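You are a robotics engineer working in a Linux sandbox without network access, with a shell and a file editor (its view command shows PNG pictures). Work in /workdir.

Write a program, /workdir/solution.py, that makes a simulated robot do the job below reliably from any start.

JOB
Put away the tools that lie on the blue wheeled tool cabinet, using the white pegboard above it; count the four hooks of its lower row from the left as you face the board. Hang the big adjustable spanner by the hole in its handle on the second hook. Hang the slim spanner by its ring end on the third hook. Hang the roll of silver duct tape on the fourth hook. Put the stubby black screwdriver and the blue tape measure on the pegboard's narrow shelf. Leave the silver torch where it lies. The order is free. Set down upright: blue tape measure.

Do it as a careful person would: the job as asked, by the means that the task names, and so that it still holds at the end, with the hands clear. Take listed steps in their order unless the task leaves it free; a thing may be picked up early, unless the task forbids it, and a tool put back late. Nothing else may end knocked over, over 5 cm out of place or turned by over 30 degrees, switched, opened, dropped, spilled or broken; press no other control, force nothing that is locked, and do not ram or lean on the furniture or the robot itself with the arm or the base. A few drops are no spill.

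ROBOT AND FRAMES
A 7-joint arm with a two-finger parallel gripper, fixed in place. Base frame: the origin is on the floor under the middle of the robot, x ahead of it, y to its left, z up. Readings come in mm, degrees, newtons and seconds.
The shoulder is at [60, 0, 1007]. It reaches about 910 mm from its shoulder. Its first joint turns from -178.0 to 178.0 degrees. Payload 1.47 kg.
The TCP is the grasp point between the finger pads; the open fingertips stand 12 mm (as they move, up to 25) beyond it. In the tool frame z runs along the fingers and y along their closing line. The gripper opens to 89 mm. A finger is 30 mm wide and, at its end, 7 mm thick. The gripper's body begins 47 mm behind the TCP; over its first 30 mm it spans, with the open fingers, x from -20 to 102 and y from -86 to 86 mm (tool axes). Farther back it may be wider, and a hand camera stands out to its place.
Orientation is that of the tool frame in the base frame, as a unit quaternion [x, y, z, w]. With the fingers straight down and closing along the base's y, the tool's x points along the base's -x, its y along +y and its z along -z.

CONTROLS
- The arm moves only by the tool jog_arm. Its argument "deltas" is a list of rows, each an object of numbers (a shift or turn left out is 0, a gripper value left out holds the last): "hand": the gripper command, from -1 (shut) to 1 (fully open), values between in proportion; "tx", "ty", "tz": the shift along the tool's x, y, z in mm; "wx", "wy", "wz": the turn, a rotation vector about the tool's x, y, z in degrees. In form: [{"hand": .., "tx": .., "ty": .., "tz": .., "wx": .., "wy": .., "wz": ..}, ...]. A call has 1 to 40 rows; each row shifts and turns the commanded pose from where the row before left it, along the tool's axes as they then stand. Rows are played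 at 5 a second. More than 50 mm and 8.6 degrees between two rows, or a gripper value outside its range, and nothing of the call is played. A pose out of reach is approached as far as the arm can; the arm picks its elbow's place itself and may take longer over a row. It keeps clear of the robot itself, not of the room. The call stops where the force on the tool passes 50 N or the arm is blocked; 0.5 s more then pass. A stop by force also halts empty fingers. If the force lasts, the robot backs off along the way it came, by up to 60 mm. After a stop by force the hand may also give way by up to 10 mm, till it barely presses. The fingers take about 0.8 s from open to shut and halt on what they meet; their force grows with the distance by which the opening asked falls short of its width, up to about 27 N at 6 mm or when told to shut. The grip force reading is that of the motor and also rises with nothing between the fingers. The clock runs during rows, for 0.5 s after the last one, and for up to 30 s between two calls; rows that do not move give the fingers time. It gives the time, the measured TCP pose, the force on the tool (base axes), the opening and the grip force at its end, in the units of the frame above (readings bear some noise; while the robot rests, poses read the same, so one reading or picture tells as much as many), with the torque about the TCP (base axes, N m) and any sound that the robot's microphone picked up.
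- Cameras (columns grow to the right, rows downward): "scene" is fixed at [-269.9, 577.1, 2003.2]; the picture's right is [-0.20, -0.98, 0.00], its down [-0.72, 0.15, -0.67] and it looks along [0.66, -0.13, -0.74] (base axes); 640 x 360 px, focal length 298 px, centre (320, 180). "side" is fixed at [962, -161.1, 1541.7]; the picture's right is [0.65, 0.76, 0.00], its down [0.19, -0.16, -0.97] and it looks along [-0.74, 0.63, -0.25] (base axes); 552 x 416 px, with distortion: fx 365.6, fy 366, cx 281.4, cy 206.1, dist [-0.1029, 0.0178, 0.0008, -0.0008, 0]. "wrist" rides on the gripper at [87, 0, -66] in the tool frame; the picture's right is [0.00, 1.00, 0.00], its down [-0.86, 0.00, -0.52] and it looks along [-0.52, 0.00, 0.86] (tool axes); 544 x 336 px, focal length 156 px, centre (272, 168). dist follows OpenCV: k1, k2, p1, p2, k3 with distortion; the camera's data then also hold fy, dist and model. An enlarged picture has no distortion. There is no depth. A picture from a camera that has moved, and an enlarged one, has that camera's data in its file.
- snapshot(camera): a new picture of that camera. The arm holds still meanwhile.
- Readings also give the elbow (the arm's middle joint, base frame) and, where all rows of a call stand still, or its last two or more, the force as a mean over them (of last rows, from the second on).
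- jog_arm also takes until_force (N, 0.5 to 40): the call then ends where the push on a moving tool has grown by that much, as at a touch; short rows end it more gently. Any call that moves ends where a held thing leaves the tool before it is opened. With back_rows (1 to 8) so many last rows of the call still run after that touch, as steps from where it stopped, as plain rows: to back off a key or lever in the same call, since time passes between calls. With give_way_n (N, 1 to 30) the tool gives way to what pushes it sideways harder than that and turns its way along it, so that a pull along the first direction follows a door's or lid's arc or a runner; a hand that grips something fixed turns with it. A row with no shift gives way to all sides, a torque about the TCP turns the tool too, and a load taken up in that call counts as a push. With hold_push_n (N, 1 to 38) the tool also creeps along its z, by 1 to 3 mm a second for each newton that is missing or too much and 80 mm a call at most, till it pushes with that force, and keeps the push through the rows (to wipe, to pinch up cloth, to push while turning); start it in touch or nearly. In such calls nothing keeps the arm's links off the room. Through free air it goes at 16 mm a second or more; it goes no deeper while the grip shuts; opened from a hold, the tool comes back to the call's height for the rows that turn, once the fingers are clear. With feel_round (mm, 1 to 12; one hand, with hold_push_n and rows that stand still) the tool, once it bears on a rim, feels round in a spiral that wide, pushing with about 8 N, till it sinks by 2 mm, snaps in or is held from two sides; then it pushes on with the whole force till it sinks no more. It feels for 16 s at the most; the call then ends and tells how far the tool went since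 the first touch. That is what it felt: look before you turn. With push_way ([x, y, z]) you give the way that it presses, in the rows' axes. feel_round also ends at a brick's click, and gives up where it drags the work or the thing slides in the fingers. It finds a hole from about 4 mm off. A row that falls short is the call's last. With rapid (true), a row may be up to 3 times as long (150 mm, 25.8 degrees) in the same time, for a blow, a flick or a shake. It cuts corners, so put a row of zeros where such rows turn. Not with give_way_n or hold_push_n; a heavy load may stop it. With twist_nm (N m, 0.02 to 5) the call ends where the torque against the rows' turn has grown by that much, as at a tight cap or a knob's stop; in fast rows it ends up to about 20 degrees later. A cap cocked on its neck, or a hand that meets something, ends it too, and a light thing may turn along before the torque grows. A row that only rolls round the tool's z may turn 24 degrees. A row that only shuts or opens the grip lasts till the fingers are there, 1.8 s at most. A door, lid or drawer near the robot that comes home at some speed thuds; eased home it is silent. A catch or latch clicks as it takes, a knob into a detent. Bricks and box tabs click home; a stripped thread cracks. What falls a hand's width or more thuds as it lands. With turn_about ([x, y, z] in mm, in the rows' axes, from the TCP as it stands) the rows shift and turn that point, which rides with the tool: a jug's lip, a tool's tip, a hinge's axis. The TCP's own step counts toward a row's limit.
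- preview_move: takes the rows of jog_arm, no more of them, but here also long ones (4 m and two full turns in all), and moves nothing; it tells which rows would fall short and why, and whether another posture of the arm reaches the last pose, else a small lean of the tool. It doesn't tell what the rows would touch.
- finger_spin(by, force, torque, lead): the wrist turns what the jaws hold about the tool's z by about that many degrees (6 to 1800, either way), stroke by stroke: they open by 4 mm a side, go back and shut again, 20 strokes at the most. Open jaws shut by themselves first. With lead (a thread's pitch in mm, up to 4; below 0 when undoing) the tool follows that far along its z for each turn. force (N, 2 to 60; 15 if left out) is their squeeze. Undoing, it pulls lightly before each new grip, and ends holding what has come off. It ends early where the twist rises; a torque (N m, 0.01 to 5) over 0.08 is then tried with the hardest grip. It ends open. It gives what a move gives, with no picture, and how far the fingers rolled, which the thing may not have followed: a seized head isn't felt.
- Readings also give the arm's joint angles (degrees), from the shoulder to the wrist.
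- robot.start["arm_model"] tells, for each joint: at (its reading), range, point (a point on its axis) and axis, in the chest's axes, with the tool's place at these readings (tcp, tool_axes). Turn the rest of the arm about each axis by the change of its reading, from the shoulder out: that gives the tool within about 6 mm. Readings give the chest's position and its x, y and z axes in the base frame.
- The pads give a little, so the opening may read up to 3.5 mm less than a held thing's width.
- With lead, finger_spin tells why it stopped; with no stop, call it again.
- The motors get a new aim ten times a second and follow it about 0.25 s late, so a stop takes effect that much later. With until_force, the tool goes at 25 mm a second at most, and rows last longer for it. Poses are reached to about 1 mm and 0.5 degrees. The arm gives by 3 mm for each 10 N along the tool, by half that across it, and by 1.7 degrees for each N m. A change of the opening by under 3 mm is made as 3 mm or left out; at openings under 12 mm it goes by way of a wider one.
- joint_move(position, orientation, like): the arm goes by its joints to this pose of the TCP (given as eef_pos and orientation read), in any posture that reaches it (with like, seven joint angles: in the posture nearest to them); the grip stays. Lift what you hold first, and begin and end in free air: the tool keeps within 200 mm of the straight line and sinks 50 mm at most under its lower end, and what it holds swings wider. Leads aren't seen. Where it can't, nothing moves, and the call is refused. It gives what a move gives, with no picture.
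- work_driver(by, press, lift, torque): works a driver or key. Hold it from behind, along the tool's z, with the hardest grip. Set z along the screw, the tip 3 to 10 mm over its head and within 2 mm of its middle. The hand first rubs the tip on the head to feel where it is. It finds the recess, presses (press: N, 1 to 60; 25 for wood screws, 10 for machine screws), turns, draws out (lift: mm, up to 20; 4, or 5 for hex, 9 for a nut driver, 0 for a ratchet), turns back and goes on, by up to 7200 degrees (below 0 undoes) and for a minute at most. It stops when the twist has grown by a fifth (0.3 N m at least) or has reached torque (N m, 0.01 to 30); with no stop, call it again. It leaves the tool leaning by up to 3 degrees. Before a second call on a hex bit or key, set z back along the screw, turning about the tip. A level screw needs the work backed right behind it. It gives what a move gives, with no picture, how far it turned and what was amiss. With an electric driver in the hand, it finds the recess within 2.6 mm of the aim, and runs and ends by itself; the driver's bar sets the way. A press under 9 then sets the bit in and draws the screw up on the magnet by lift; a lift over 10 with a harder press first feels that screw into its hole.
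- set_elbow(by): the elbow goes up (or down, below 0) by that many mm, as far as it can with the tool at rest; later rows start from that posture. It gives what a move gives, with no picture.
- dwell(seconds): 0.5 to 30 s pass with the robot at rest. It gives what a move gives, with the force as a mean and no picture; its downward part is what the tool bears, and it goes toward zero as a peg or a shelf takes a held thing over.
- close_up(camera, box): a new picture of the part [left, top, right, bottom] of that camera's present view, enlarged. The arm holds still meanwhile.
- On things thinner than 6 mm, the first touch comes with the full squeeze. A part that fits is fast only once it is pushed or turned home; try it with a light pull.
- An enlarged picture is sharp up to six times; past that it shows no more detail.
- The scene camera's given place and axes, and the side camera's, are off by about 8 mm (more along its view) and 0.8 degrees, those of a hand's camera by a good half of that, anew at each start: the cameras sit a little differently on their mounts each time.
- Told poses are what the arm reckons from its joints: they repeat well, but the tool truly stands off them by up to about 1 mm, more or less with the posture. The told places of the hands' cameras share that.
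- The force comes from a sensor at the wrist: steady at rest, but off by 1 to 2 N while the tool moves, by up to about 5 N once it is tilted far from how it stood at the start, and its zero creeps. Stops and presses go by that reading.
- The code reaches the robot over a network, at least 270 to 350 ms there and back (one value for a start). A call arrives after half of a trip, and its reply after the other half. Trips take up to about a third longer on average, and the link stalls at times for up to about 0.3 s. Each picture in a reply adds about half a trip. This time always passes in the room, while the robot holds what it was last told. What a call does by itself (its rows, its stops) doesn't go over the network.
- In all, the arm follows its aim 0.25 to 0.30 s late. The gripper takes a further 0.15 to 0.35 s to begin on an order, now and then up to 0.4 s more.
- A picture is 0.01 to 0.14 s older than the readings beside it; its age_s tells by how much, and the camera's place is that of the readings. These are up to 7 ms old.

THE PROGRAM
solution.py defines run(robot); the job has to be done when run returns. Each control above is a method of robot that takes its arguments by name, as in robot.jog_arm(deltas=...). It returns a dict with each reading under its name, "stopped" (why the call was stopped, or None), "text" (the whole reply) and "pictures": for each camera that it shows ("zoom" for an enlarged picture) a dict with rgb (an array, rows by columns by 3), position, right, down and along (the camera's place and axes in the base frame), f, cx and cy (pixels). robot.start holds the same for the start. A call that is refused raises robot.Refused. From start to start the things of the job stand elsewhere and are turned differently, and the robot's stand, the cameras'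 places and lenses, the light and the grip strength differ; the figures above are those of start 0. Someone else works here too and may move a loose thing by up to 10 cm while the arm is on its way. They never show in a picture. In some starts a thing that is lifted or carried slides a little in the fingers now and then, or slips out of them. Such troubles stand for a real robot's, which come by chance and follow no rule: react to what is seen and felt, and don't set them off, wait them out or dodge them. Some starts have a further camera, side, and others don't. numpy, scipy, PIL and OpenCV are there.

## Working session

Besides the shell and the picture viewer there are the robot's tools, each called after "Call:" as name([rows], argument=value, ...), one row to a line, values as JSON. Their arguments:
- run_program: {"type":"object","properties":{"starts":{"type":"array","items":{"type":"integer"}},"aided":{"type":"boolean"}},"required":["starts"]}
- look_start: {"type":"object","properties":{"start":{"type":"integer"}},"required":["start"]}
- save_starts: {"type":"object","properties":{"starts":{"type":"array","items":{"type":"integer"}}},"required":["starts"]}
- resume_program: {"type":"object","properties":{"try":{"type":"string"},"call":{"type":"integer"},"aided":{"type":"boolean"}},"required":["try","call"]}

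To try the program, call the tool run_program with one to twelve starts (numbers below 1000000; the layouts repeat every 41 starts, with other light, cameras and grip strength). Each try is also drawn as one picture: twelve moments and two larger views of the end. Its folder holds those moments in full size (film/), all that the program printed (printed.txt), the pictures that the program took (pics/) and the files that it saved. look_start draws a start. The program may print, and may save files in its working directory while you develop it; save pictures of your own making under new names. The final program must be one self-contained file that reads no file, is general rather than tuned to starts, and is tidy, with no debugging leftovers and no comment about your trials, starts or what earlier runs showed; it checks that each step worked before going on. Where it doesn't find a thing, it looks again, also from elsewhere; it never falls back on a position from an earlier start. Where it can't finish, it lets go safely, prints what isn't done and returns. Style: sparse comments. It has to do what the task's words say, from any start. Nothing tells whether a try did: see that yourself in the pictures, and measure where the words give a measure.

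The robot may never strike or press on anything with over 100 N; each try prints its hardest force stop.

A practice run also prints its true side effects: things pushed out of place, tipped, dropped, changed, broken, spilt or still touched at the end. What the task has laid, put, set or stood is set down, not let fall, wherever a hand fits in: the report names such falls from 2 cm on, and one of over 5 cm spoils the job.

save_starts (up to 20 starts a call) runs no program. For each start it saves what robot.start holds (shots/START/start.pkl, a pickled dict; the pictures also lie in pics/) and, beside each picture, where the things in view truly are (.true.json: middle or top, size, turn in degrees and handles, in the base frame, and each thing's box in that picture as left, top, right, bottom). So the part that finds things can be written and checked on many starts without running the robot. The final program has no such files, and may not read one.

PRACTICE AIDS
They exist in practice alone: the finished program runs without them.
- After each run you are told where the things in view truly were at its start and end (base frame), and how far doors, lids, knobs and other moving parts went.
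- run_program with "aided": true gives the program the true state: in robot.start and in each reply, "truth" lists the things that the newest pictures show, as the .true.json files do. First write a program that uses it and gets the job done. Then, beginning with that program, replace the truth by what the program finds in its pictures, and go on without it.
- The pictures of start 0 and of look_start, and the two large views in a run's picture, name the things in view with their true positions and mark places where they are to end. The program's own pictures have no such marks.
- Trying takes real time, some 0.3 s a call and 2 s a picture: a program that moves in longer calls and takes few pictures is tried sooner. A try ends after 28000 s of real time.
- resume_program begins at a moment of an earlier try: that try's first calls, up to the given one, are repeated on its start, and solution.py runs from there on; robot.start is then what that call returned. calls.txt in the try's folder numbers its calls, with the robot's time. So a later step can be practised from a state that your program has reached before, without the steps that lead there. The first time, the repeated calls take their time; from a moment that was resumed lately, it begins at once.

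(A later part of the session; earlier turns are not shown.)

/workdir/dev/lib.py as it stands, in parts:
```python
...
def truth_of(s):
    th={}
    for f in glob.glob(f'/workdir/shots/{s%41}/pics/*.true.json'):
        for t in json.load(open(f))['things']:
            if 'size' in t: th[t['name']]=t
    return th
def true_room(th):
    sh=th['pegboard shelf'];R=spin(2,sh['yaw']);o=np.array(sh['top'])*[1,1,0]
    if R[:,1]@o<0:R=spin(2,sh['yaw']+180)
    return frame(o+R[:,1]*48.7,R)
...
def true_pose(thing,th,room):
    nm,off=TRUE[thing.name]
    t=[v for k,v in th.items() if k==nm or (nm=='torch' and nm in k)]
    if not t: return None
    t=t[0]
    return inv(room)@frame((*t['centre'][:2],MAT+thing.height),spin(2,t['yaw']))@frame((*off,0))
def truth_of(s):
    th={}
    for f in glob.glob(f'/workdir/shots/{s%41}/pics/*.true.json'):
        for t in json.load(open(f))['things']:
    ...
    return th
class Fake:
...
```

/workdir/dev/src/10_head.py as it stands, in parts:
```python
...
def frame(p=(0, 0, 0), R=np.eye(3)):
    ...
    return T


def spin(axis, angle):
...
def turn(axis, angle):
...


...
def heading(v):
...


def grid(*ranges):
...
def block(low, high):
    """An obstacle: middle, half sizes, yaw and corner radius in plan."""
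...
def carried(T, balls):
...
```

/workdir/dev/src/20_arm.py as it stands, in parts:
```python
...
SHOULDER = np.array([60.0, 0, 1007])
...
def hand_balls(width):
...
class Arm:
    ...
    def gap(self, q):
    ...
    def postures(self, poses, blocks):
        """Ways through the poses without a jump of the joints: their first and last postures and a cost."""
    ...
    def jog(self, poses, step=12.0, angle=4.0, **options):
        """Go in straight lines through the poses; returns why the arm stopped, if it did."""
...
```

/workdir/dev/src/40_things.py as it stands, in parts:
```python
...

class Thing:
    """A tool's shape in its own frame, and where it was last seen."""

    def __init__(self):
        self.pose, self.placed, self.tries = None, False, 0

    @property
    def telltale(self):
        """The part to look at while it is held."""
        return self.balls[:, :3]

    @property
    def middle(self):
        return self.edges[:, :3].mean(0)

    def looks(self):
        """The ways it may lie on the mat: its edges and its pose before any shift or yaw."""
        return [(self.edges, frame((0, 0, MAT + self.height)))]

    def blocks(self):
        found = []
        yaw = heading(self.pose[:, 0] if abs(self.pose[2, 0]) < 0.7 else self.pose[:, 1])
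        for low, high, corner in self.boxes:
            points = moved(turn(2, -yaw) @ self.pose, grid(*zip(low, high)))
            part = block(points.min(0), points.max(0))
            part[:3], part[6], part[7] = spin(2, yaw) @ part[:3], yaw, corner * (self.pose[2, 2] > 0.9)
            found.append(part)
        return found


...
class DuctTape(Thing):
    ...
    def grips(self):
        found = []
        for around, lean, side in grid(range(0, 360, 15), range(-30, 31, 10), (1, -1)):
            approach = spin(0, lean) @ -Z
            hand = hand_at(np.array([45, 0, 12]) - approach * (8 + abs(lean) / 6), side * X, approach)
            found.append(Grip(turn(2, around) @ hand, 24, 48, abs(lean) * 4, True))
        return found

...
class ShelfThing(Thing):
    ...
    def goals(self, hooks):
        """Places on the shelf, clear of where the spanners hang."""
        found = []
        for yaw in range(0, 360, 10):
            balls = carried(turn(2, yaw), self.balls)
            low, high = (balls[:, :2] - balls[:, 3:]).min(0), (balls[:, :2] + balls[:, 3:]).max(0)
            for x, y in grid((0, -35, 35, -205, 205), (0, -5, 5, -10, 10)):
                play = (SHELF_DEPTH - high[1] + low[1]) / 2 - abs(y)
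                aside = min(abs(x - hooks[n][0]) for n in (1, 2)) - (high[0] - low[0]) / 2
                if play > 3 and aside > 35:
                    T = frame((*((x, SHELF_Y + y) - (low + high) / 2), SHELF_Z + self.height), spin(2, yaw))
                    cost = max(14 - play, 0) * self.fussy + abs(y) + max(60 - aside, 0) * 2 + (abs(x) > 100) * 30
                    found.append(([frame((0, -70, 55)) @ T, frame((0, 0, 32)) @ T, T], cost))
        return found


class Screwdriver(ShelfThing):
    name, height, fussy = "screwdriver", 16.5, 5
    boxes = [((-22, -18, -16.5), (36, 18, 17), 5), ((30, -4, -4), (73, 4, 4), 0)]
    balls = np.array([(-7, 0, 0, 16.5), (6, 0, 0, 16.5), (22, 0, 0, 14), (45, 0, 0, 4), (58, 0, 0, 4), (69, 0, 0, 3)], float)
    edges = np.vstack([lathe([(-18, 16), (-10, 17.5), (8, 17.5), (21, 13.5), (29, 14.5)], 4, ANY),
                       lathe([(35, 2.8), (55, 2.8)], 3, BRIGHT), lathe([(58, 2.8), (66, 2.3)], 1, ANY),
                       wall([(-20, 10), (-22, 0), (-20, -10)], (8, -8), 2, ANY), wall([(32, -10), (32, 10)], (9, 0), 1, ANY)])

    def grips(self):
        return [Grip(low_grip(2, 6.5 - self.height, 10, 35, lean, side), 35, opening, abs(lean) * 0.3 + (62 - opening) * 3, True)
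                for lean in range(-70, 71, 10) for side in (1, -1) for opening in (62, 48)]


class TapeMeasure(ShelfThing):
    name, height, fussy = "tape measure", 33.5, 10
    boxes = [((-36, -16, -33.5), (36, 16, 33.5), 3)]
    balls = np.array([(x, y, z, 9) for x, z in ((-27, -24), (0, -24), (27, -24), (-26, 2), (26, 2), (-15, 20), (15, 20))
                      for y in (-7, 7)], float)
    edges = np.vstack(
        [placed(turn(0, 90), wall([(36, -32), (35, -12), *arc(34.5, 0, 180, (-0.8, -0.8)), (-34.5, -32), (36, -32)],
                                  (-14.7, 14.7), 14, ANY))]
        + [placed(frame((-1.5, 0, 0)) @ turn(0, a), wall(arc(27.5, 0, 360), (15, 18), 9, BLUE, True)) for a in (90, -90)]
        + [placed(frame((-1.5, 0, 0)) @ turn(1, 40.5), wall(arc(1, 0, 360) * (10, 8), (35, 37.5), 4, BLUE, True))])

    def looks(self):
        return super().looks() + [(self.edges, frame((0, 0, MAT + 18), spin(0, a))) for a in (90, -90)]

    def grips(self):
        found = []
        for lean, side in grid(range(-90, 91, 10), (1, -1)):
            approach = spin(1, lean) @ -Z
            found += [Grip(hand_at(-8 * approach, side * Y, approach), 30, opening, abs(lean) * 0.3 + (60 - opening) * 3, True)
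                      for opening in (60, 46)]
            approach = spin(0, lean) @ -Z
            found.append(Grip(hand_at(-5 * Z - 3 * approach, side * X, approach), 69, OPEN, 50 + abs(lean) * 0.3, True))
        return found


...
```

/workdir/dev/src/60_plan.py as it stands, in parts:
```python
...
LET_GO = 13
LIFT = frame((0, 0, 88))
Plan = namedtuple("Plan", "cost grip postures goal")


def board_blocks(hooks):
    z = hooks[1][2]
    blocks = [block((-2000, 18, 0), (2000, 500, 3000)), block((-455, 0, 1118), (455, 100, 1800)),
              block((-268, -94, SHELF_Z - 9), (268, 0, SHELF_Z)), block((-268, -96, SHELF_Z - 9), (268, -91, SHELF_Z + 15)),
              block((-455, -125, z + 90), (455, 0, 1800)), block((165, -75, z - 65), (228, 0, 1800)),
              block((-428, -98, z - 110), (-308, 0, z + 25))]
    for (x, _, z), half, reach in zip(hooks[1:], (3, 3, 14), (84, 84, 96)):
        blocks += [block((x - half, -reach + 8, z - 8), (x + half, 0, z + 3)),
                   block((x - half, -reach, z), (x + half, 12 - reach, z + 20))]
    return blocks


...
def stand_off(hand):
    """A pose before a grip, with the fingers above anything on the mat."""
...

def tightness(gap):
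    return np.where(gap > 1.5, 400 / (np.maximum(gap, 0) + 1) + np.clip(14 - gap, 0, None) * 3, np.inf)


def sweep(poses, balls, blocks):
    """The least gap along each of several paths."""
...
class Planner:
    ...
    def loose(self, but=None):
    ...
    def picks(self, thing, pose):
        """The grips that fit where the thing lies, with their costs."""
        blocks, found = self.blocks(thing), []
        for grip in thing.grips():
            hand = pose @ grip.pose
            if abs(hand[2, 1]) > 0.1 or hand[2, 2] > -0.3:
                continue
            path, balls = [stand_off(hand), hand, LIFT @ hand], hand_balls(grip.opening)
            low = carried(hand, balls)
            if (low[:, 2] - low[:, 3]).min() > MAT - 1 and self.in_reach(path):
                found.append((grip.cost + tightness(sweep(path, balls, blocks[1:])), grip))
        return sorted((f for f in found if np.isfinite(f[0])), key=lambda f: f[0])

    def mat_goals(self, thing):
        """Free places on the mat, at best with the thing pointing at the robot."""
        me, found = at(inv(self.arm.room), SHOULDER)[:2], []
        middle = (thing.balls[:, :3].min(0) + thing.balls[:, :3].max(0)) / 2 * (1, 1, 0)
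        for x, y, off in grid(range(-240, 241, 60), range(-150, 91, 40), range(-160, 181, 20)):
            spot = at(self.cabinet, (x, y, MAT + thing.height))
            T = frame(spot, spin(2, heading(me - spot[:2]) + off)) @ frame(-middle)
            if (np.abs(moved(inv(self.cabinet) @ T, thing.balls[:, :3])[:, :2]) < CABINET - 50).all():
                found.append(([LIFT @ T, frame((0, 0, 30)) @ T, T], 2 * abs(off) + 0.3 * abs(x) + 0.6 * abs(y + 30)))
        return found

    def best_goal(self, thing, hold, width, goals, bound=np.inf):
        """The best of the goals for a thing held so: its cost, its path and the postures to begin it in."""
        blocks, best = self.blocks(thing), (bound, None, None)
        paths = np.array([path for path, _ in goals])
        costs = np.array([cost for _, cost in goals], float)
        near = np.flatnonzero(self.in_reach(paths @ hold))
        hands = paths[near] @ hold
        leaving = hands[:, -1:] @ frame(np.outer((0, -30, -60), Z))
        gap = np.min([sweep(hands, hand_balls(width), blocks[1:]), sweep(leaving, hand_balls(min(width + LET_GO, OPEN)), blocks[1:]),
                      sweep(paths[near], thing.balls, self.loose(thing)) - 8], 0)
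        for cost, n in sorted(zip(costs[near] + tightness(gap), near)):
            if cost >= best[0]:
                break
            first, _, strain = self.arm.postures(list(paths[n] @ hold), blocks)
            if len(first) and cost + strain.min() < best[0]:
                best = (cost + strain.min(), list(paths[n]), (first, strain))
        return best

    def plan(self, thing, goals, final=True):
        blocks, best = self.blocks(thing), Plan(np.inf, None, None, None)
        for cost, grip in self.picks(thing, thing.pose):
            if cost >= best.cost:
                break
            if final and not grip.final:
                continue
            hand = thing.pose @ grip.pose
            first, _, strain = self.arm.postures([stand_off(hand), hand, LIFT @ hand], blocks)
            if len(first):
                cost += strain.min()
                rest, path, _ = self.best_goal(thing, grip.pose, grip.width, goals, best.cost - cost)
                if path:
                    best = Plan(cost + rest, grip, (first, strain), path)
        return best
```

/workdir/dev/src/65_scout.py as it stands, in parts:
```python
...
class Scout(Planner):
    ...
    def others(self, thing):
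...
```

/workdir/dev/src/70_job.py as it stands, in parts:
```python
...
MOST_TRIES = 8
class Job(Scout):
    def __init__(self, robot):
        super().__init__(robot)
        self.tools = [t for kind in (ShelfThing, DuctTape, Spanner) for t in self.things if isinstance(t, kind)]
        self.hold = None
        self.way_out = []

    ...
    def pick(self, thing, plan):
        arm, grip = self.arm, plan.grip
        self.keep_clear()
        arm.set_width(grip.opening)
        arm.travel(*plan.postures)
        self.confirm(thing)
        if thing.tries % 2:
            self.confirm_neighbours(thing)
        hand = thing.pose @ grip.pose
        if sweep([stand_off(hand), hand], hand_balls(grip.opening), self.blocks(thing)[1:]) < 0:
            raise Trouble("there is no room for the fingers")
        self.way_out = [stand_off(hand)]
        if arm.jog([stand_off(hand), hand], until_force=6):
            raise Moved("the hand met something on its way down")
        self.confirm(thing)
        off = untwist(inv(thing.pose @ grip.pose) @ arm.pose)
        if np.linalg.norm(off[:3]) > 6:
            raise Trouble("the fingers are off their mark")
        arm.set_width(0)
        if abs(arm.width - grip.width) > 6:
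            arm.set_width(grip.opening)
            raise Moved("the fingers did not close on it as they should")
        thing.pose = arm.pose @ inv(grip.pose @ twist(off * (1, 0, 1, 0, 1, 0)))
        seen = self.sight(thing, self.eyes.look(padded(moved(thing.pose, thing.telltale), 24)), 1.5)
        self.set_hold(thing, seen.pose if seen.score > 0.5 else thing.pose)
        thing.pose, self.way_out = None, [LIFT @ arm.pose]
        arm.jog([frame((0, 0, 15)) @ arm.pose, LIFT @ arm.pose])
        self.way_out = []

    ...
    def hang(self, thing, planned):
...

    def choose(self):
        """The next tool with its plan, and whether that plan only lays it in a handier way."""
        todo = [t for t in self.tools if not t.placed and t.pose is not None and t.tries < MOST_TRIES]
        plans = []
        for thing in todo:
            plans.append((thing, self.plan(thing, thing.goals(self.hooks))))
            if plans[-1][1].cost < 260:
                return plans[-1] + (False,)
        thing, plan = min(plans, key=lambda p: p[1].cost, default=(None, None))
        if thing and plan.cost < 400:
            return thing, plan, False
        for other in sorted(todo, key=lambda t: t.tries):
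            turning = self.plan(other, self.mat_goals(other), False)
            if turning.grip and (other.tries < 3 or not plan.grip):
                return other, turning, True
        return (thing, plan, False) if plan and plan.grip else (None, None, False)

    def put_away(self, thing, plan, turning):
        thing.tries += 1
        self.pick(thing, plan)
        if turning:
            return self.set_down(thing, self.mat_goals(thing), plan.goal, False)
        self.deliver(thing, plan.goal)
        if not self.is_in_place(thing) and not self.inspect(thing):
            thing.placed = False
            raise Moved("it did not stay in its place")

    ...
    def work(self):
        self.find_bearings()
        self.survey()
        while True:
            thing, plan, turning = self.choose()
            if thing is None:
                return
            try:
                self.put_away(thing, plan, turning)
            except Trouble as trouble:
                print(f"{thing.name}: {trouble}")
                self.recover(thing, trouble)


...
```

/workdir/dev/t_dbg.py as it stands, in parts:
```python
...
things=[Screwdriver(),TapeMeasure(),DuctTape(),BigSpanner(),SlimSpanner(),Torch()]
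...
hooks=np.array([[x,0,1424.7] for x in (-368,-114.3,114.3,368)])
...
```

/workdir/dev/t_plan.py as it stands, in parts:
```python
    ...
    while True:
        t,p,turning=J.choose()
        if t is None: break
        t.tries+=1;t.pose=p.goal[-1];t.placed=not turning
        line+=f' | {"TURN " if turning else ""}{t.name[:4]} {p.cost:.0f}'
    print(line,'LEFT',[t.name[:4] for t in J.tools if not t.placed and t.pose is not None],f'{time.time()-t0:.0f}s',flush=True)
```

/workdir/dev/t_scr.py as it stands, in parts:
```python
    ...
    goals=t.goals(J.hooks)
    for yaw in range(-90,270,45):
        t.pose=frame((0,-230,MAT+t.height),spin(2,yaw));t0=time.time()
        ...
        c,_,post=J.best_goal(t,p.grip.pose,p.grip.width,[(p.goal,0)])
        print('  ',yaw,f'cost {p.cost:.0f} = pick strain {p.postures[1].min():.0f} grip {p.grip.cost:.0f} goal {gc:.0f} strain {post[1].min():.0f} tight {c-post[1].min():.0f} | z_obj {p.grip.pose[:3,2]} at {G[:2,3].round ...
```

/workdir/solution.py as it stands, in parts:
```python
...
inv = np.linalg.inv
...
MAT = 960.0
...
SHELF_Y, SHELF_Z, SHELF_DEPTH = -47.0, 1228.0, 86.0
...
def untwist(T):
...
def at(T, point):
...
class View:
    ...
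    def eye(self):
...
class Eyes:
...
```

View /workdir/view/m.png

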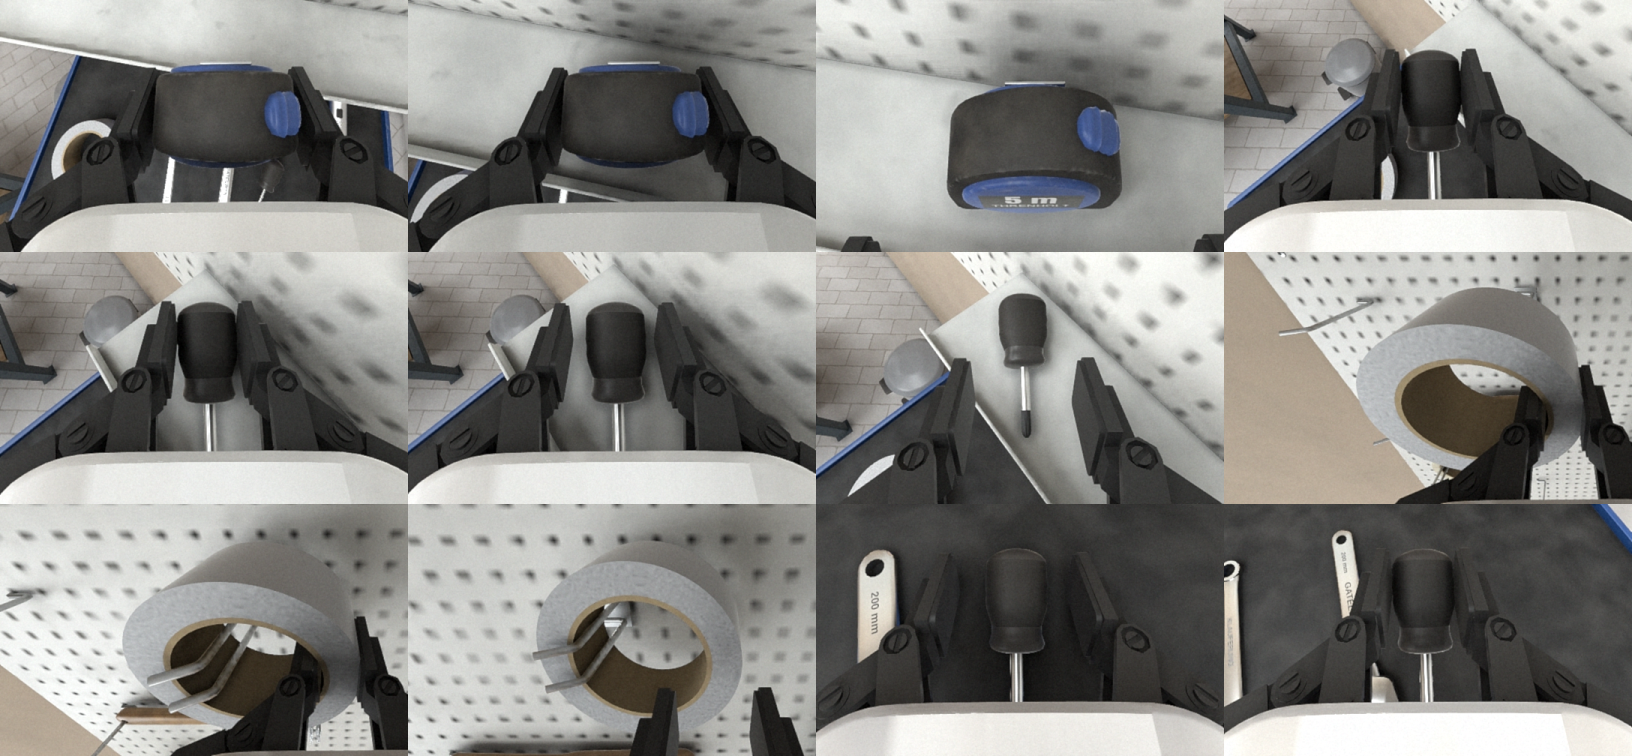

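```bash
cd /workdir/dev && python3 - <<'E'
def sub(p,a,b,n=1):
    s=open(p).read();assert a in s,(p,a);open(p,'w').write(s.replace(a,b))
p='src/40_things.py';s=open(p).read()
i=s.index('        """Places on the shelf, clear');j=s.index('class Screwdriver')
s=s[:i]+'''        """Places on the shelf, clear of where the spanners hang."""
        found = []
        for yaw in self.shelf_yaws:
            balls = carried(turn(2, yaw), self.balls)
            low, high = (balls[:, :2] - balls[:, 3:]).min(0), (balls[:, :2] + balls[:, 3:]).max(0)
            for x, y in grid((0, -35, 35, -205, 205), (0, -8, 8)):
                play = (SHELF_DEPTH - high[1] + low[1]) / 2 - abs(y)
                aside = min(abs(x - hooks[n][0]) for n in (1, 2)) - (high[0] - low[0]) / 2
                if play > 2 and aside > 35:
                    cost = max(14 - play, 0) * self.fussy + abs(y) + max(60 - aside, 0) * 2 + (abs(x) > 100) * 30
                    for roll, pitch in self.cants:
                        R = spin(2, yaw) @ spin(1, pitch) @ spin(0, roll)
                        T = frame((*((x, SHELF_Y + y) - (low + high) / 2), SHELF_Z + self.height), R)
                        found.append(([frame((0, -70, 55)) @ T, frame((0, 0, 32)) @ T, T], cost + 2 * abs(roll) + 3 * abs(pitch)))
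        return found


'''+s[j:]
open(p,'w').write(s)
sub(p,'''    name, height, fussy = "screwdriver", 16.5, 5
''','''    name, height, fussy = "screwdriver", 16.5, 5
    shelf_yaws = [side * a + b for a in (20, 32, 42, 48, 53) for side in (1, -1) for b in (0, 180)]
    cants = grid((0, -13, 13), (0, -8, 8))
''')
sub(p,'''    name, height, fussy = "tape measure", 33.5, 10
''','''    name, height, fussy = "tape measure", 33.5, 10
    shelf_yaws, cants = range(0, 360, 10), [(0, 0)]
''')
p='src/60_plan.py'
sub(p,'''    z = hooks[1][2]
    blocks = [block((-2000, 18, 0), (2000, 500, 3000)), block((-455, 0, 1118), (455, 100, 1800)),
              block((-268, -94, SHELF_Z - 9), (268, 0, SHELF_Z)), block((-268, -96, SHELF_Z - 9), (268, -91, SHELF_Z + 15)),
''','''    z = hooks[1][2]
    blocks = [block((-2000, 18, 0), (2000, 500, 3000)), block((-455, 0, 1118), (455, 100, 1800)),
              block((-268, -94, SHELF_Z - 9), (268, 0, SHELF_Z - 7)), block((-268, -96, SHELF_Z - 9), (268, -91, SHELF_Z + 15)),
''')
sub(p,'''                      sweep(paths[near], thing.balls, self.loose(thing)) - 8], 0)
''','''                      sweep(paths[near], thing.balls, self.loose(thing)) - 8], 0)
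        gap[sweep(leaving, hand_balls(width), [SHELF_TOP]) < 0] = 0
''')
sub(p,'LIFT = frame((0, 0, 88))\n','LIFT = frame((0, 0, 88))\nSHELF_TOP = block((-268, -94, SHELF_Z - 9), (268, 0, SHELF_Z))\n')
E
sed -i 's/range(-90,270,45)/(-90,90)/; s/yaw {heading(G\[:,0\]):.0f}/yaw {heading(G[:,0]):.0f} up {G[2,:2]}/' t_scr.py
export OMP_NUM_THREADS=1 OPENBLAS_NUM_THREADS=1; (python3 t_scr.py 4 0 3 13 > /tmp/pa.txt &) ; python3 t_scr.py 1 6 14 16 28; sleep 3; cat /tmp/pa.txt
```

```text
1 [ 192. -834.]
   -90 cost 405 = pick strain 22 grip 18 goal 105 strain 127 tight 122 | z_obj [-0.87  0.   -0.5 ] at [-12. -29.] yaw -53 up [-0.14  0.22] z [-0.47  0.81 -0.36] x [-0.38  0.18  0.91] 0.7s
   90 cost 313 = pick strain 36 grip 21 goal 81 strain 73 tight 85 | z_obj [ 0.94  0.   -0.34] at [ 12. -65.] yaw 127 up [0.   0.22] z [-0.63  0.7  -0.33] x [-0.04  0.4   0.92] 0.9s
6 [  50. -816.]
   -90 cost 342 = pick strain 36 grip 18 goal 105 strain 49 tight 122 | z_obj [-0.87  0.   -0.5 ] at [-12. -29.] yaw -53 up [-0.14  0.22] z [-0.47  0.81 -0.36] x [-0.38  0.18  0.91] 1.0s
   90 cost 334 = pick strain 54 grip 18 goal 105 strain 70 tight 76 | z_obj [ 0.87  0.   -0.5 ] at [ 12. -65.] yaw 127 up [0.14 0.22] z [-0.65  0.67 -0.36] x [-0.07  0.42  0.91] 1.0s
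14 [ 150. -816.]
   -90 cost 340 = pick strain 30 grip 18 goal 105 strain 53 tight 122 | z_obj [-0.87  0.   -0.5 ] at [-12. -29.] yaw -53 up [-0.14  0.22] z [-0.47  0.81 -0.36] x [-0.38  0.18  0.91] 0.7s
   90 cost 281 = pick strain 24 grip 18 goal 105 strain 47 tight 76 | z_obj [ 0.87  0.   -0.5 ] at [ 12. -65.] yaw 127 up [0.14 0.22] z [-0.65  0.67 -0.36] x [-0.07  0.42  0.91] 0.9s
16 [ -42. -783.]
   -90 cost 295 = pick strain 8 grip 15 goal 81 strain 81 tight 99 | z_obj [-0.77  0.   -0.64] at [ 16. -33.] yaw -138 up [-0.14 -0.22] z [ 0.53  0.67 -0.51] x [0.51 0.23 0.83] 1.0s
   90 cost 308 = pick strain 74 grip 18 goal 105 strain 23 tight 76 | z_obj [ 0.87  0.   -0.5 ] at [-12. -65.] yaw 53 up [ 0.14 -0.22] z [ 0.65  0.67 -0.36] x [0.07 0.42 0.91] 1.1s
28 [ 243. -783.]
   -90 cost 321 = pick strain 34 grip 18 goal 105 strain 30 tight 122 | z_obj [-0.87  0.   -0.5 ] at [-12. -29.] yaw -53 up [-0.14  0.22] z [-0.47  0.81 -0.36] x [-0.38  0.18  0.91] 0.8s
   90 cost 258 = pick strain 32 grip 18 goal 95 strain 26 tight 76 | z_obj [ 0.87  0.   -0.5 ] at [ 14. -63.] yaw 132 up [0.14 0.22] z [-0.7   0.61 -0.36] x [-0.11  0.41  0.91] 0.9s
4 [ 107. -733.]
   -90 cost 238 = pick strain 36 grip 15 goal 54 strain 38 tight 82 | z_obj [-0.77  0.   -0.64] at [-20. -37.] yaw -32 up [-0.14  0.22] z [-0.64  0.57 -0.51] x [-0.54  0.14  0.83] 1.2s
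   90 cost 249 = pick strain 34 grip 15 goal 81 strain 41 tight 66 | z_obj [ 0.77  0.   -0.64] at [ 12. -65.] yaw 127 up [0.   0.22] z [-0.58  0.52 -0.63] x [-0.25  0.62  0.75] 1.4s
0 [ 192. -783.]
   -90 cost 306 = pick strain 13 grip 15 goal 81 strain 87 tight 99 | z_obj [-0.77  0.   -0.64] at [-16. -33.] yaw -42 up [-0.14  0.22] z [-0.53  0.67 -0.51] x [-0.51  0.23  0.83] 0.8s
   90 cost 255 = pick strain 41 grip 18 goal 81 strain 36 tight 68 | z_obj [ 0.87  0.   -0.5 ] at [ 12. -65.] yaw 127 up [0.   0.22] z [-0.61  0.62 -0.49] x [-0.15  0.52  0.84] 0.9s
3 [ -92. -733.]
   -90 cost 241 = pick strain 40 grip 15 goal 54 strain 39 tight 82 | z_obj [-0.77  0.   -0.64] at [ 20. -37.] yaw -148 up [-0.14 -0.22] z [ 0.64  0.57 -0.51] x [0.54 0.14 0.83] 1.5s
   90 cost 255 = pick strain 37 grip 15 goal 81 strain 44 tight 66 | z_obj [ 0.77  0.   -0.64] at [-12. -65.] yaw 53 up [ 0.   -0.22] z [ 0.58  0.52 -0.63] x [0.25 0.62 0.75] 1.4s
13 [ 293. -733.]
   -90 cost 260 = pick strain 25 grip 15 goal 54 strain 72 tight 82 | z_obj [-0.77  0.   -0.64] at [-20. -37.] yaw -32 up [-0.14  0.22] z [-0.64  0.57 -0.51] x [-0.54  0.14  0.83] 0.9s
   90 cost 258 = pick strain 73 grip 21 goal 57 strain 15 tight 76 | z_obj [ 0.94  0.   -0.34] at [ 16. -61.] yaw 138 up [0.   0.22] z [-0.75  0.57 -0.33] x [-0.11  0.39  0.92] 1.4s
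```

```bash
cd /workdir/dev && python3 - <<'E'
def sub(p,a,b,n=1):
    s=open(p).read();assert a in s,(p,a);open(p,'w').write(s.replace(a,b))
sub('src/60_plan.py','(low[:, 2] - low[:, 3]).min() > MAT - 1','(low[:, 2] - 1.25 * low[:, 3]).min() > MAT - 2')
sub('src/60_plan.py','heading(me - spot[:2]) + off))','heading(me - spot[:2]) + thing.handy + off))')
sub('src/60_plan.py','at best with the thing pointing at the robot','at best with the thing in line with the robot')
sub('src/40_things.py','''where it was last seen."""
''','''where it was last seen."""
    handy = 0
''')
sub('src/40_things.py','name, height, fussy = "screwdriver", 16.5, 5','name, height, fussy, handy = "screwdriver", 16.5, 5, 180')
p='src/70_job.py';s=open(p).read()
i=s.index('    def choose(self)');j=s.index('    def put_away')
s=s[:i]+'''    def choose(self):
        """The next move: in the usual order, unless a tool is hemmed in."""
        moves = []
        for thing in self.tools:
            if not thing.placed and thing.pose is not None and thing.tries < MOST_TRIES:
                moves.append(self.next_move(thing))
                if moves[-1].cost < 400:
                    return moves[-1]
        return min((move for move in moves if move.plan.grip), key=lambda move: move.cost, default=None)

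'''+s[j:]
s=s.replace('''            thing, plan, turning = self.choose()
            if thing is None:
                return
''','''            move = self.choose()
            if move is None:
                return
            _, thing, plan, turning = move
''')
open(p,'w').write(s)
sub('src/60_plan.py','''Plan = namedtuple("Plan", "cost grip postures goal")
''','''Plan = namedtuple("Plan", "cost grip postures goal")
Move = namedtuple("Move", "cost thing plan turning")
''')
s=open('src/60_plan.py').read().rstrip()+'''

    def next_move(self, thing):
        """Straight to its place, or first to a handier spot on the mat if that is much easier."""
        goals, pose = thing.goals(self.hooks), thing.pose
        direct = self.plan(thing, goals)
        if direct.cost > 300:
            first = self.plan(thing, self.mat_goals(thing), False)
            if first.cost + 80 < direct.cost:
                thing.pose = first.goal[-1]
                cost, thing.pose = min(max(first.cost, self.plan(thing, goals).cost), 1000) + 80, pose
                if cost < direct.cost:
                    return Move(cost, thing, first, True)
        return Move(direct.cost, thing, direct, False)


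'''
open('src/60_plan.py','w').write(s)
sub('t_plan.py','''        t,p,turning=J.choose()
        if t is None: break
''','''        m=J.choose()
        if m is None: break
        _,t,p,turning=m
''')
E
cat > t_pick.py <<'E'
exec(open('/workdir/dev/lib.py').read())
for s,k in ((2,4),(8,2),(18,2),(1,4),(3,4),(5,4),(14,4)):
    th=truth_of(s);J=Job(Fake(s));J.arm.room=true_room(th);J.hooks[:,2]=1422
    for t in J.things: t.pose=true_pose(t,th,J.arm.room)
    t=J.things[k];me=at(inv(J.arm.room),SHOULDER)[:2]
    pk=J.picks(t,t.pose);print(s,t.name,t.pose[:2,3].round(),round(heading(t.pose[:,0])),'me',me.round(),len(pk))
    n=0
    for c,g in pk:
        H=t.pose@g.pose;a=J.arm.postures([stand_off(H),H],J.blocks(t));b=J.arm.postures([stand_off(H),H,LIFT@H],J.blocks(t))
        if len(a[0]):
            print('   ',round(c),g.width,H[:3,2],H[:3,0],a[2].min().round(),b[2].min().round() if len(b[0]) else None);n+=1
            if n>3: break
E
export OMP_NUM_THREADS=1 OPENBLAS_NUM_THREADS=1; python3 t_pick.py
```

```text
2 tape measure [-42. -34.] 164 me [  92. -733.] 1
    191 69 [ 0.18  0.62 -0.77] [-0.21 -0.74 -0.64] 26.0 77.0
8 duct tape [-268. -102.] -179 me [ 142. -783.] 0
18 duct tape [-221.  -54.] -71 me [ 208. -733.] 0
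1 tape measure [ 19. -42.] 28 me [ 192. -834.] 1
    215 69 [-0.3   0.57 -0.77] [ 0.36 -0.68 -0.64] 72.0 182.0
3 tape measure [ 73. -32.] 164 me [ -92. -733.] 1
    210 69 [ 0.18  0.62 -0.77] [-0.21 -0.74 -0.64] 40.0 102.0
5 tape measure [-291.  -35.] -177 me [ -92. -733.] 0
14 tape measure [-55. -57.] 167 me [ 150. -816.] 1
    97 69 [ 0.14  0.63 -0.77] [-0.17 -0.75 -0.64] 56.0 77.0
```

```bash
cd /workdir/dev && python3 - <<'E'
def sub(p,a,b,n=1):
    s=open(p).read();assert a in s,(p,a);open(p,'w').write(s.replace(a,b))
p='src/60_plan.py'
sub(p,'LIFT = frame((0, 0, 88))\n','')
sub(p,'''def tightness(gap):''','''def lifting(hand):
    """The way up with a thing: off the mat first, then back and over the others."""
    return [frame((0, 0, 25)) @ hand, frame((*(-65 * hand[:2, 2]), 82)) @ hand]


def tightness(gap):''')
sub(p,'path, balls = [stand_off(hand), hand, LIFT @ hand], hand_balls(grip.opening)','path, balls = [stand_off(hand), hand, *lifting(hand)], hand_balls(grip.opening)')
sub(p,'''                found.append((grip.cost + tightness(sweep(path, balls, blocks[1:])), grip))
''','''                brush = sweep(path[2:] @ inv(grip.pose), thing.balls, blocks) < 0
                found.append((grip.cost + tightness(sweep(path, balls, blocks[1:])) + 150 * brush, grip))
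''')
sub(p,'[stand_off(hand), hand, LIFT @ hand], blocks)','[stand_off(hand), hand, lifting(hand)[1]], blocks)')
sub(p,'[LIFT @ T, frame((0, 0, 30)) @ T, T]','[frame((0, 0, up)) @ T for up in (85, 30, 0)]')
sub('src/40_things.py','range(0, 360, 15), range(-30, 31, 10), (1, -1)','range(0, 360, 15), range(-40, 41, 10), (1, -1)')
sub('src/70_job.py','''        thing.pose, self.way_out = None, [LIFT @ arm.pose]
        arm.jog([frame((0, 0, 15)) @ arm.pose, LIFT @ arm.pose])
''','''        thing.pose, self.way_out = None, lifting(arm.pose)[1:]
        arm.jog(lifting(arm.pose))
''')
E
export OMP_NUM_THREADS=1 OPENBLAS_NUM_THREADS=1; (timeout 570 python3 t_plan.py $(seq 0 2 38) > /tmp/pa.txt 2>&1 &) ; timeout 570 python3 t_plan.py $(seq 1 2 39) > /tmp/pb.txt 2>&1; sleep 5; cat /tmp/pa.txt /tmp/pb.txt | sed "s/unknown \['torc'\]//"
```

```text
 0 me [ 192. -783.]  | tape 174 | scre 375 | duct 125 | adju 102 | TURN slim 168 | slim 99 LEFT [] 38s
 2 me [  92. -733.]  | tape 198 | scre 292 | duct 132 | adju 48 | slim 149 LEFT [] 8s
 4 me [ 107. -733.]  | tape 126 | scre 330 | duct 111 | adju 49 | slim 72 LEFT [] 24s
 6 me [  50. -816.]  | tape 186 | duct 190 | adju 77 | slim 221 | TURN scre 82 | TURN scre 32 | TURN scre 32 | TURN scre 32 | TURN scre 32 | TURN scre 32 | TURN scre 32 | TURN scre 32 LEFT ['scre'] 135s
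 8 me [ 142. -783.]  | tape 152 | duct 293 | adju 231 | slim 92 | TURN scre 28 | TURN scre 31 | TURN scre 31 | TURN scre 31 | TURN scre 31 | TURN scre 31 | TURN scre 31 | TURN scre 31 LEFT ['scre'] 105s
10 me [  50. -716.] unknown [] | scre 290 | duct 124 | tape 200 | adju 78 | slim 82 LEFT [] 10s
12 me [  50. -816.]  | tape 180 | duct 193 | adju 77 | slim 109 | TURN scre 35 | TURN scre 32 | TURN scre 32 | TURN scre 32 | TURN scre 32 | TURN scre 32 | TURN scre 32 | TURN scre 32 LEFT ['scre'] 111s
14 me [ 150. -816.]  | tape 217 | duct 182 | adju 89 | slim 100 | TURN scre 135 | TURN scre 32 | TURN scre 32 | TURN scre 32 | TURN scre 32 | TURN scre 32 | TURN scre 32 | TURN scre 32 LEFT ['scre'] 70s
16 me [ -42. -783.]  | tape 158 | scre 331 | duct 247 | adju 70 | slim 119 LEFT [] 42s
 1 me [ 192. -834.]  | TURN tape 262 | tape 255 | duct 232 | adju 136 | TURN slim 196 | slim 114 | TURN scre 296 | TURN scre 67 | TURN scre 38 | TURN scre 38 | TURN scre 38 | TURN scre 38 | TURN scre 38 | TURN scre 38 LEFT ['scre'] 96s
 3 me [ -92. -733.]  | tape 216 | scre 252 | duct 277 | adju 47 | slim 115 LEFT [] 6s
 5 me [ -92. -733.]  | scre 223 | duct 216 | TURN tape 319 | tape 164 | adju 49 | slim 180 LEFT [] 28s
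 7 me [ 150. -716.] unknown [] | tape 130 | scre 358 | duct 110 | adju 83 | slim 76 LEFT [] 32s
 9 me [ 150. -716.] unknown [] | tape 141 | scre 376 | duct 229 | adju 65 | slim 78 LEFT [] 25s
11 me [   7. -733.]  | TURN tape 193 | tape 129 | scre 281 | duct 122 | adju 49 | slim 87 LEFT [] 18s
13 me [ 293. -733.]  | tape 198 | TURN scre 76 | scre 286 | duct 174 | adju 147 | slim 140 LEFT [] 28s
15 me [ 150. -766.]  | tape 209 | duct 158 | adju 70 | slim 77 | TURN scre 32 | TURN scre 26 | TURN scre 26 | TURN scre 26 | TURN scre 26 | TURN scre 26 | TURN scre 26 | TURN scre 26 LEFT ['scre'] 123s
17 me [ 142. -783.]  | tape 189 | scre 365 | duct 129 | adju 86 | slim 95 LEFT [] 20s
19 me [ 107. -783.]  | tape 174 | duct 142 | adju 67 | slim 93 | TURN scre 29 | TURN scre 30 | TURN scre 30 | TURN scre 30 | TURN scre 30 | TURN scre 30 | TURN scre 30 | TURN scre 30 LEFT ['scre'] 103s
```

```bash
cd /workdir/dev && pkill -f t_plan; python3 - <<'E'
def sub(p,a,b,n=1):
    s=open(p).read();assert a in s,(p,a);open(p,'w').write(s.replace(a,b))
p='src/40_things.py'
sub(p,"max(60 - aside, 0) * 2 + (abs(x) > 100) * 30","max(55 - aside, 0) * 2 + (abs(x) > 100) * self.outer")
sub(p,'name, height, fussy, handy = "screwdriver", 16.5, 5, 180','name, height, fussy, outer, handy = "screwdriver", 16.5, 5, 30, 180')
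sub(p,'name, height, fussy = "tape measure", 33.5, 10','name, height, fussy, outer = "tape measure", 33.5, 10, 0')
sub(p,'''                        found.append(([frame((0, -70, 55)) @ T, frame((0, 0, 32)) @ T, T], cost + 2 * abs(roll) + 3 * abs(pitch)))
''','''                        found.append((onto_shelf(T), cost + 2 * abs(roll) + 3 * abs(pitch)))
''')
sub(p,'''class Thing:''','''def onto_shelf(pose):
    return [frame((0, -70, 55)) @ pose, frame((0, 0, 32)) @ pose, pose]


class Thing:''')
sub(p,'''for side in (1, -1) for opening in (62, 48)]
''','''for side in (1, -1) for opening in (62, 48)]

    def goals(self, hooks):
        """Where the hand has no room to lean aside, the blade may lie on the shelf's lip."""
        return super().goals(hooks) + [(onto_shelf(frame((x, -35, SHELF_Z + self.height + 1), spin(2, yaw) @ spin(1, pitch))), 250 + pitch)
                                       for x, yaw, pitch in grid((0, -35, 35, -205, 205), (-70, -90, -110), (0, 6))]
''')
sub('src/60_plan.py','min(max(first.cost, self.plan(thing, goals).cost), 1000) + 80','max(first.cost, self.plan(thing, goals).cost) + 80')
sub('src/70_job.py','for kind in (ShelfThing, DuctTape, Spanner)','for kind in (Screwdriver, TapeMeasure, DuctTape, Spanner)')
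sub('src/70_job.py','if moves[-1].cost < 400:','if moves[-1].cost < (520 if isinstance(thing, ShelfThing) else 380):')
E
sed -i 's/{p.cost:.0f}/{p.cost:.0f}{"@%.0f,%.0f"%(t.pose[0,3],heading(t.pose[:,0])) if isinstance(t,ShelfThing) and not turning else ""}/' t_plan.py; sed -i "s/line+=f' | {\"TURN \"\(.*\)}'$/line+=f''' | {\"TURN \"\1}'''/" t_plan.py
export OMP_NUM_THREADS=1 OPENBLAS_NUM_THREADS=1; (timeout 570 python3 t_plan.py $(seq 0 2 38) > /tmp/pa.txt 2>&1 &) ; timeout 570 python3 t_plan.py $(seq 1 2 39) > /tmp/pb.txt 2>&1; sleep 5; cat /tmp/pa.txt /tmp/pb.txt | sed "s/unknown \['torc'\]//"
```

```text
 0 me [ 192. -783.]  | scre 310@12,127 | TURN tape 105 | tape 308@205,-90 | duct 125 | adju 102 | TURN slim 168 | slim 99 LEFT [] 71s
 2 me [  92. -733.]  | scre 213@-20,-32 | tape 218@-205,-170 | duct 132 | adju 43 | slim 149 LEFT [] 10s
 4 me [ 107. -733.]  | scre 239@-20,-32 | tape 182@-205,10 | duct 111 | adju 43 | slim 72 LEFT [] 12s
 6 me [  50. -816.]  | scre 370@12,127 | tape 322@-205,110 | duct 190 | adju 80 | slim 221 LEFT [] 47s
 8 me [ 142. -783.]  | scre 313@-16,-42 | tape 241@-205,-60 | duct 293 | adju 234 | slim 92 LEFT [] 24s
10 me [  50. -716.] unknown [] | scre 290@12,127 | duct 124 | tape 160@-205,0 | adju 78 | slim 82 LEFT [] 11s
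12 me [  50. -816.]  | scre 367@12,127 | tape 226@-205,-70 | duct 193 | adju 81 | slim 109 LEFT [] 35s
14 me [ 150. -816.]  | scre 436@12,127 | TURN tape 230 | tape 336@205,-90 | duct 182 | adju 87 | slim 100 LEFT [] 43s
16 me [ -42. -783.]  | scre 272@-12,53 | tape 166@-205,90 | duct 247 | adju 64 | slim 119 LEFT [] 30s
18 me [ 208. -733.]  | scre 217@-20,-32 | tape 321@-205,30 | duct 292 | adju 79 | slim 62 LEFT [] 28s
20 me [  42. -783.]  | scre 274@12,127 | tape 197@-205,-170 | duct 289 | adju 112 | slim 112 LEFT [] 7s
22 me [  -7. -733.]  | scre 215@-12,53 | tape 225@-205,-50 | duct 114 | adju 71 | slim 94 LEFT [] 13s
24 me [ 142. -783.]  | scre 281@12,127 | tape 299@-205,-60 | duct 299 | adju 91 | slim 92 LEFT [] 5s
 1 me [ 192. -834.]  | scre 417@23,-53 | TURN tape 262 | tape 299@205,-90 | duct 232 | adju 136 | TURN slim 196 | slim 114 LEFT [] 31s
 3 me [ -92. -733.]  | scre 209@20,-148 | tape 218@-205,180 | duct 277 | adju 43 | slim 115 LEFT [] 8s
 5 me [ -92. -733.]  | scre 223@20,-148 | TURN tape 356 | tape 134@-205,-90 | duct 216 | adju 49 | slim 180 LEFT [] 30s
 7 me [ 150. -716.] unknown [] | scre 267@-20,-32 | tape 239@-205,10 | duct 110 | adju 78 | slim 76 LEFT [] 13s
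 9 me [ 150. -716.] unknown [] | scre 270@-20,-32 | tape 163@-205,-50 | duct 229 | adju 61 | slim 78 LEFT [] 8s
11 me [   7. -733.]  | scre 233@12,127 | TURN tape 193 | tape 145@-205,10 | duct 122 | adju 44 | slim 87 LEFT [] 22s
13 me [ 293. -733.]  | scre 354@-20,-32 | tape 276@205,90 | duct 174 | adju 148 | slim 140 LEFT [] 30s
15 me [ 150. -766.]  | scre 297@-16,-42 | tape 337@-205,120 | duct 158 | adju 74 | slim 77 LEFT [] 15s
17 me [ 142. -783.]  | scre 261@12,127 | tape 269@-205,120 | duct 129 | adju 91 | slim 95 LEFT [] 12s
19 me [ 107. -783.]  | scre 289@12,127 | tape 200@-205,-60 | duct 142 | adju 73 | slim 93 LEFT [] 10s
21 me [ 208. -733.]  | scre 291@-20,-32 | tape 225@-205,-50 | duct 116 | adju 105 | slim 62 LEFT [] 9s
23 me [ 142. -783.]  | scre 248@12,127 | duct 176 | adju 90 | slim 93 LEFT ['tape'] 12s
25 me [  50. -816.]  | TURN scre 383 | scre 429@-23,127 | tape 229@-205,-70 | duct 281 | adju 74 | slim 168 LEFT [] 22s
27 me [ 150. -716.] unknown [] | scre 209@-20,-32 | TURN tape 287 | tape 159@-205,-170 | duct 99 | adju 69 | slim 144 LEFT [] 25s
29 me [ 150. -816.]  | scre 320@-12,-53 | duct 135 | adju 98 | TURN tape 156 | tape 294@205,-90 | slim 98 LEFT [] 39s
31 me [ 208. -733.]  | scre 230@12,127 | tape 271@-205,-60 | duct 235 | adju 83 | slim 63 LEFT [] 7s
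33 me [  92. -733.]  | scre 240@-20,-32 | tape 156@-205,130 | duct 105 | adju 47 | slim 130 LEFT [] 14s
35 me [ 100. -716.]  | scre 204@12,127 | tape 163@-205,10 | duct 205 | adju 42 | slim 51 LEFT [] 9s
37 me [ 107. -733.]  | scre 221@-20,-32 | tape 179@-205,-50 | duct 103 | adju 54 | slim 85 LEFT [] 13s
39 me [  92. -733.]  | scre 231@-20,-32 | tape 154@-205,-170 | duct 104 | adju 43 | slim 88 LEFT [] 12s
```

```bash
cd /workdir/dev && pkill -f t_plan; cat > dbg.py <<'E'

import sys,pickle,time,traceback
LOG={'views':[],'fits':[],'notes':[]};_spy=[None];_job=[None]
def _where(n=2):
    names=[];f=sys._getframe(n);thing=''
    while f and f.f_code.co_name not in('work','run','_run'):
        if not f.f_code.co_name.startswith(('<','_')): names.append(f.f_code.co_name)
        if not thing and isinstance(f.f_locals.get('other',f.f_locals.get('thing')),Thing): thing=f.f_locals.get('other',f.f_locals.get('thing')).name
        f=f.f_back
    return thing,'<'.join(names)
def _note(*a):
    print('#',*a,file=_spy[0]._log,flush=True)
class Spy:
    def __init__(s,robot,log): s._r=robot;s.start=robot.start;s.Refused=robot.Refused;s._log=log;s._last=robot.start;s._n=0;s._truth=None
    def __getattr__(s,name):
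        f=getattr(s._r,name)
        def call(**k):
            s._n+=1
            short={a:(np.round(b,1).tolist() if a in('position','like') else b) for a,b in k.items() if a not in('deltas','orientation')}
            if 'deltas' in k: short['rows']=len(k['deltas']);short['sum']={a:round(sum(r.get(a,0) for r in k['deltas']),1) for a in k['deltas'][0]}
            try: r=f(**k)
            except s.Refused as e:
                s._n-=1;print(name,short,'REFUSED',e,'from',s._last['joint angles'],file=s._log,flush=True);raise
            s._truth=r.get('truth')
            w='<'.join(x for x in _where()[1].split('<') if x not in('jog','call','take'))
            if 'eef_pos' in r:
                s._last=r;extra=[l for l in r['text'].split('\n') if not l.startswith(('time','eef','orient','contact','wrist_t','width','finger_f','joint a','elbow','chest','mean','joints allow','truth'))]
                room=_job[0].arm.room if _job[0] else np.eye(4)
                print(s._n,'<'.join(w.split('<')[:2]),name,short,'->',r['time'],at(inv(room),r['eef_pos']).round(1).tolist(),np.round(r['joint angles']).astype(int).tolist(),'F',(room[:3,:3].T@r.get('mean force',r['contact_force'])).round(1).tolist(),'w',r['width'],r['stopped'],extra,file=s._log,flush=True)
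            else: print(s._n,name,short,file=s._log,flush=True)
            return r
        return call
_look=Eyes.look
def _spied_look(self,points=None):
    v=_look(self,points);v.id=len(LOG['views']);j=_job[0]
    LOG['views'].append(dict(png=cv2.imencode('.png',v.rgb.astype(np.uint8))[1],free=cv2.imencode('.png',v.free.astype(np.uint8))[1],f=v.f,centre=v.centre,told=v.told,pose=v.pose,id=v.id,where=_where(),truth=_spy[0]._truth,room=self.arm.room,tool=self.arm.pose,width=self.arm.width,call=_spy[0]._n,hold=j.hold,hooks=j.hooks.copy(),cabinet=j.cabinet,things={t.name:(t.pose,t.placed) for t in j.things}))
    return v
Eyes.look=_spied_look
_settle=settle
def settle(edges,start,views,spread,signed,*a,**k):
    r=_settle(edges,start,views,spread,signed,*a,**k);w=_where()
    LOG['fits'].append(dict(edges=edges,start=start,views=[getattr(v,'id',-1) for v in views],spread=spread,signed=signed,pose=r.pose,score=r.score,sight=r.sight,where=w))
    if 'search' not in w[1]: _note('fit',len(LOG['fits'])-1,w[0],'<'.join(w[1].split('<')[:3]),'view',getattr(views[0],'id',-1),f'score {r.score:.2f} sight {r.sight:.2f}',untwist(inv(start)@r.pose).round(1).tolist())
    return r
_search=search
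def search(thing,views,cabinet):
    r=_search(thing,views,cabinet)
    if r[0].pose is not None: _note('search',thing.name,f'{r[0].score:.2f}',r[0].pose[:3,3].round(1).tolist(),round(heading(r[0].pose[:,0])),r[0].pose[2,:3].round(1).tolist())
    return r
_init=Job.__init__
def _spied_init(self,robot): _init(self,robot);_job[0]=self
Job.__init__=_spied_init
_choose=Job.choose
def _spied_choose(self):
    t0=time.time();m=_choose(self)
    if m: _note('move',m.thing.name,round(m.cost),'turning' if m.turning else '','grip z',m.plan.grip.pose[:3,2].round(2).tolist(),'w',m.plan.grip.width,m.plan.grip.opening,'goal',m.plan.goal[-1][:3,3].round().tolist(),f'{time.time()-t0:.0f}s')
    return m
Job.choose=_spied_choose
_print=print
def print(*a,**k):
    _print(*a,**k)
    if 'file' not in k and _spy[0]: _print('!!',*a,file=_spy[0]._log,flush=True)
_run=run
def run(robot):
    _spy[0]=Spy(robot,open('spy.txt','w'));t0=time.time()
    try: _run(_spy[0])
    finally:
        pickle.dump(LOG,open('log.pkl','wb'));_note('real',round(time.time()-t0),'cpu',round(time.process_time()))
E
cat > build.sh <<'E'
#!/bin/sh
cd /workdir/dev
if [ "$1" = final ]; then cat src/*.py > ../solution.py; else cat src/*.py dbg.py > ../solution.py; fi
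python3 -m py_compile ../solution.py && rm -rf ../__pycache__ && wc -l ../solution.py
E
chmod +x build.sh; ./build.sh; df -h /workdir | tail -1
```

```text
1602 ../solution.py
/dev/vda        252G  1.9G   80G   3% /
```

Call:
run_program(starts=[2], aided=true)

```text
start 2: the program ran to its end; ended at 450 s after 190 calls; force stops 0; side effects: none; picture: runs/015_start2/film.png
truly, at the start (base frame, mm): stubby screwdriver middle [486.0, 372.0, 976.0], turned -161.0 degrees; pegboard shelf top [479.0, 549.0, 1228.0], turned -45.0 degrees; tape measure middle [460.0, 589.0, 993.0], turned 119.0 degrees; adjustable spanner middle [339.0, 368.0, 968.0], turned -135.0 degrees; bottom second pegboard hook top [397.0, 629.0, 1423.0], turned -45.0 degrees; spanner middle [225.0, 424.0, 964.0], turned 78.0 degrees; bottom third pegboard hook top [559.0, 468.0, 1423.0], turned -45.0 degrees; duct tape middle [176.0, 630.0, 984.0], turned 54.0 degrees; bottom right pegboard hook top [734.0, 283.0, 1423.0], turned -45.0 degrees
truly, at the end (base frame, mm): stubby screwdriver middle [479.0, 563.0, 1244.0], turned 82.0 degrees; pegboard shelf top [479.0, 549.0, 1228.0], turned -45.0 degrees; tape measure middle [332.0, 693.0, 1261.0], turned 144.0 degrees; adjustable spanner middle [370.0, 604.0, 1330.0], turned -137.0 degrees; bottom second pegboard hook top [397.0, 629.0, 1423.0], turned -45.0 degrees; spanner middle [553.0, 461.0, 1341.0], turned -121.0 degrees; bottom third pegboard hook top [559.0, 468.0, 1423.0], turned -45.0 degrees; duct tape middle [734.0, 284.0, 1387.0], turned -35.0 degrees; bottom right pegboard hook top [734.0, 283.0, 1423.0], turned -45.0 degrees; wire brush middle [630.0, 432.0, 1497.0], turned 45.0 degrees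; masking tape middle [505.0, 558.0, 1589.0], turned 124.0 degrees; torch middle [600.0, 347.0, 982.0], turned 45.0 degrees
truly, parts that move: top tool cabinet drawer slides from 0 (shut) to 375 (open) mm: 0 at the start, 0 to 0 on the way, 0 at the end; second tool cabinet drawer slides from 0 (shut) to 375 (open) mm: 0 at the start, 0 to 0 on the way, 0 at the end; third tool cabinet drawer slides from 0 (shut) to 375 (open) mm: 0 at the start, 0 to 0 on the way, 0 at the end; fourth tool cabinet drawer slides from 0 (shut) to 375 (open) mm: 0 at the start, 0 to 0 on the way, 0 at the end
screwdriver: it cannot go there as it is held
screwdriver: it cannot go there as it is held
screwdriver: it cannot go there as it is held
screwdriver: it goes back on the mat for a new grip
All five tools are put away.
```

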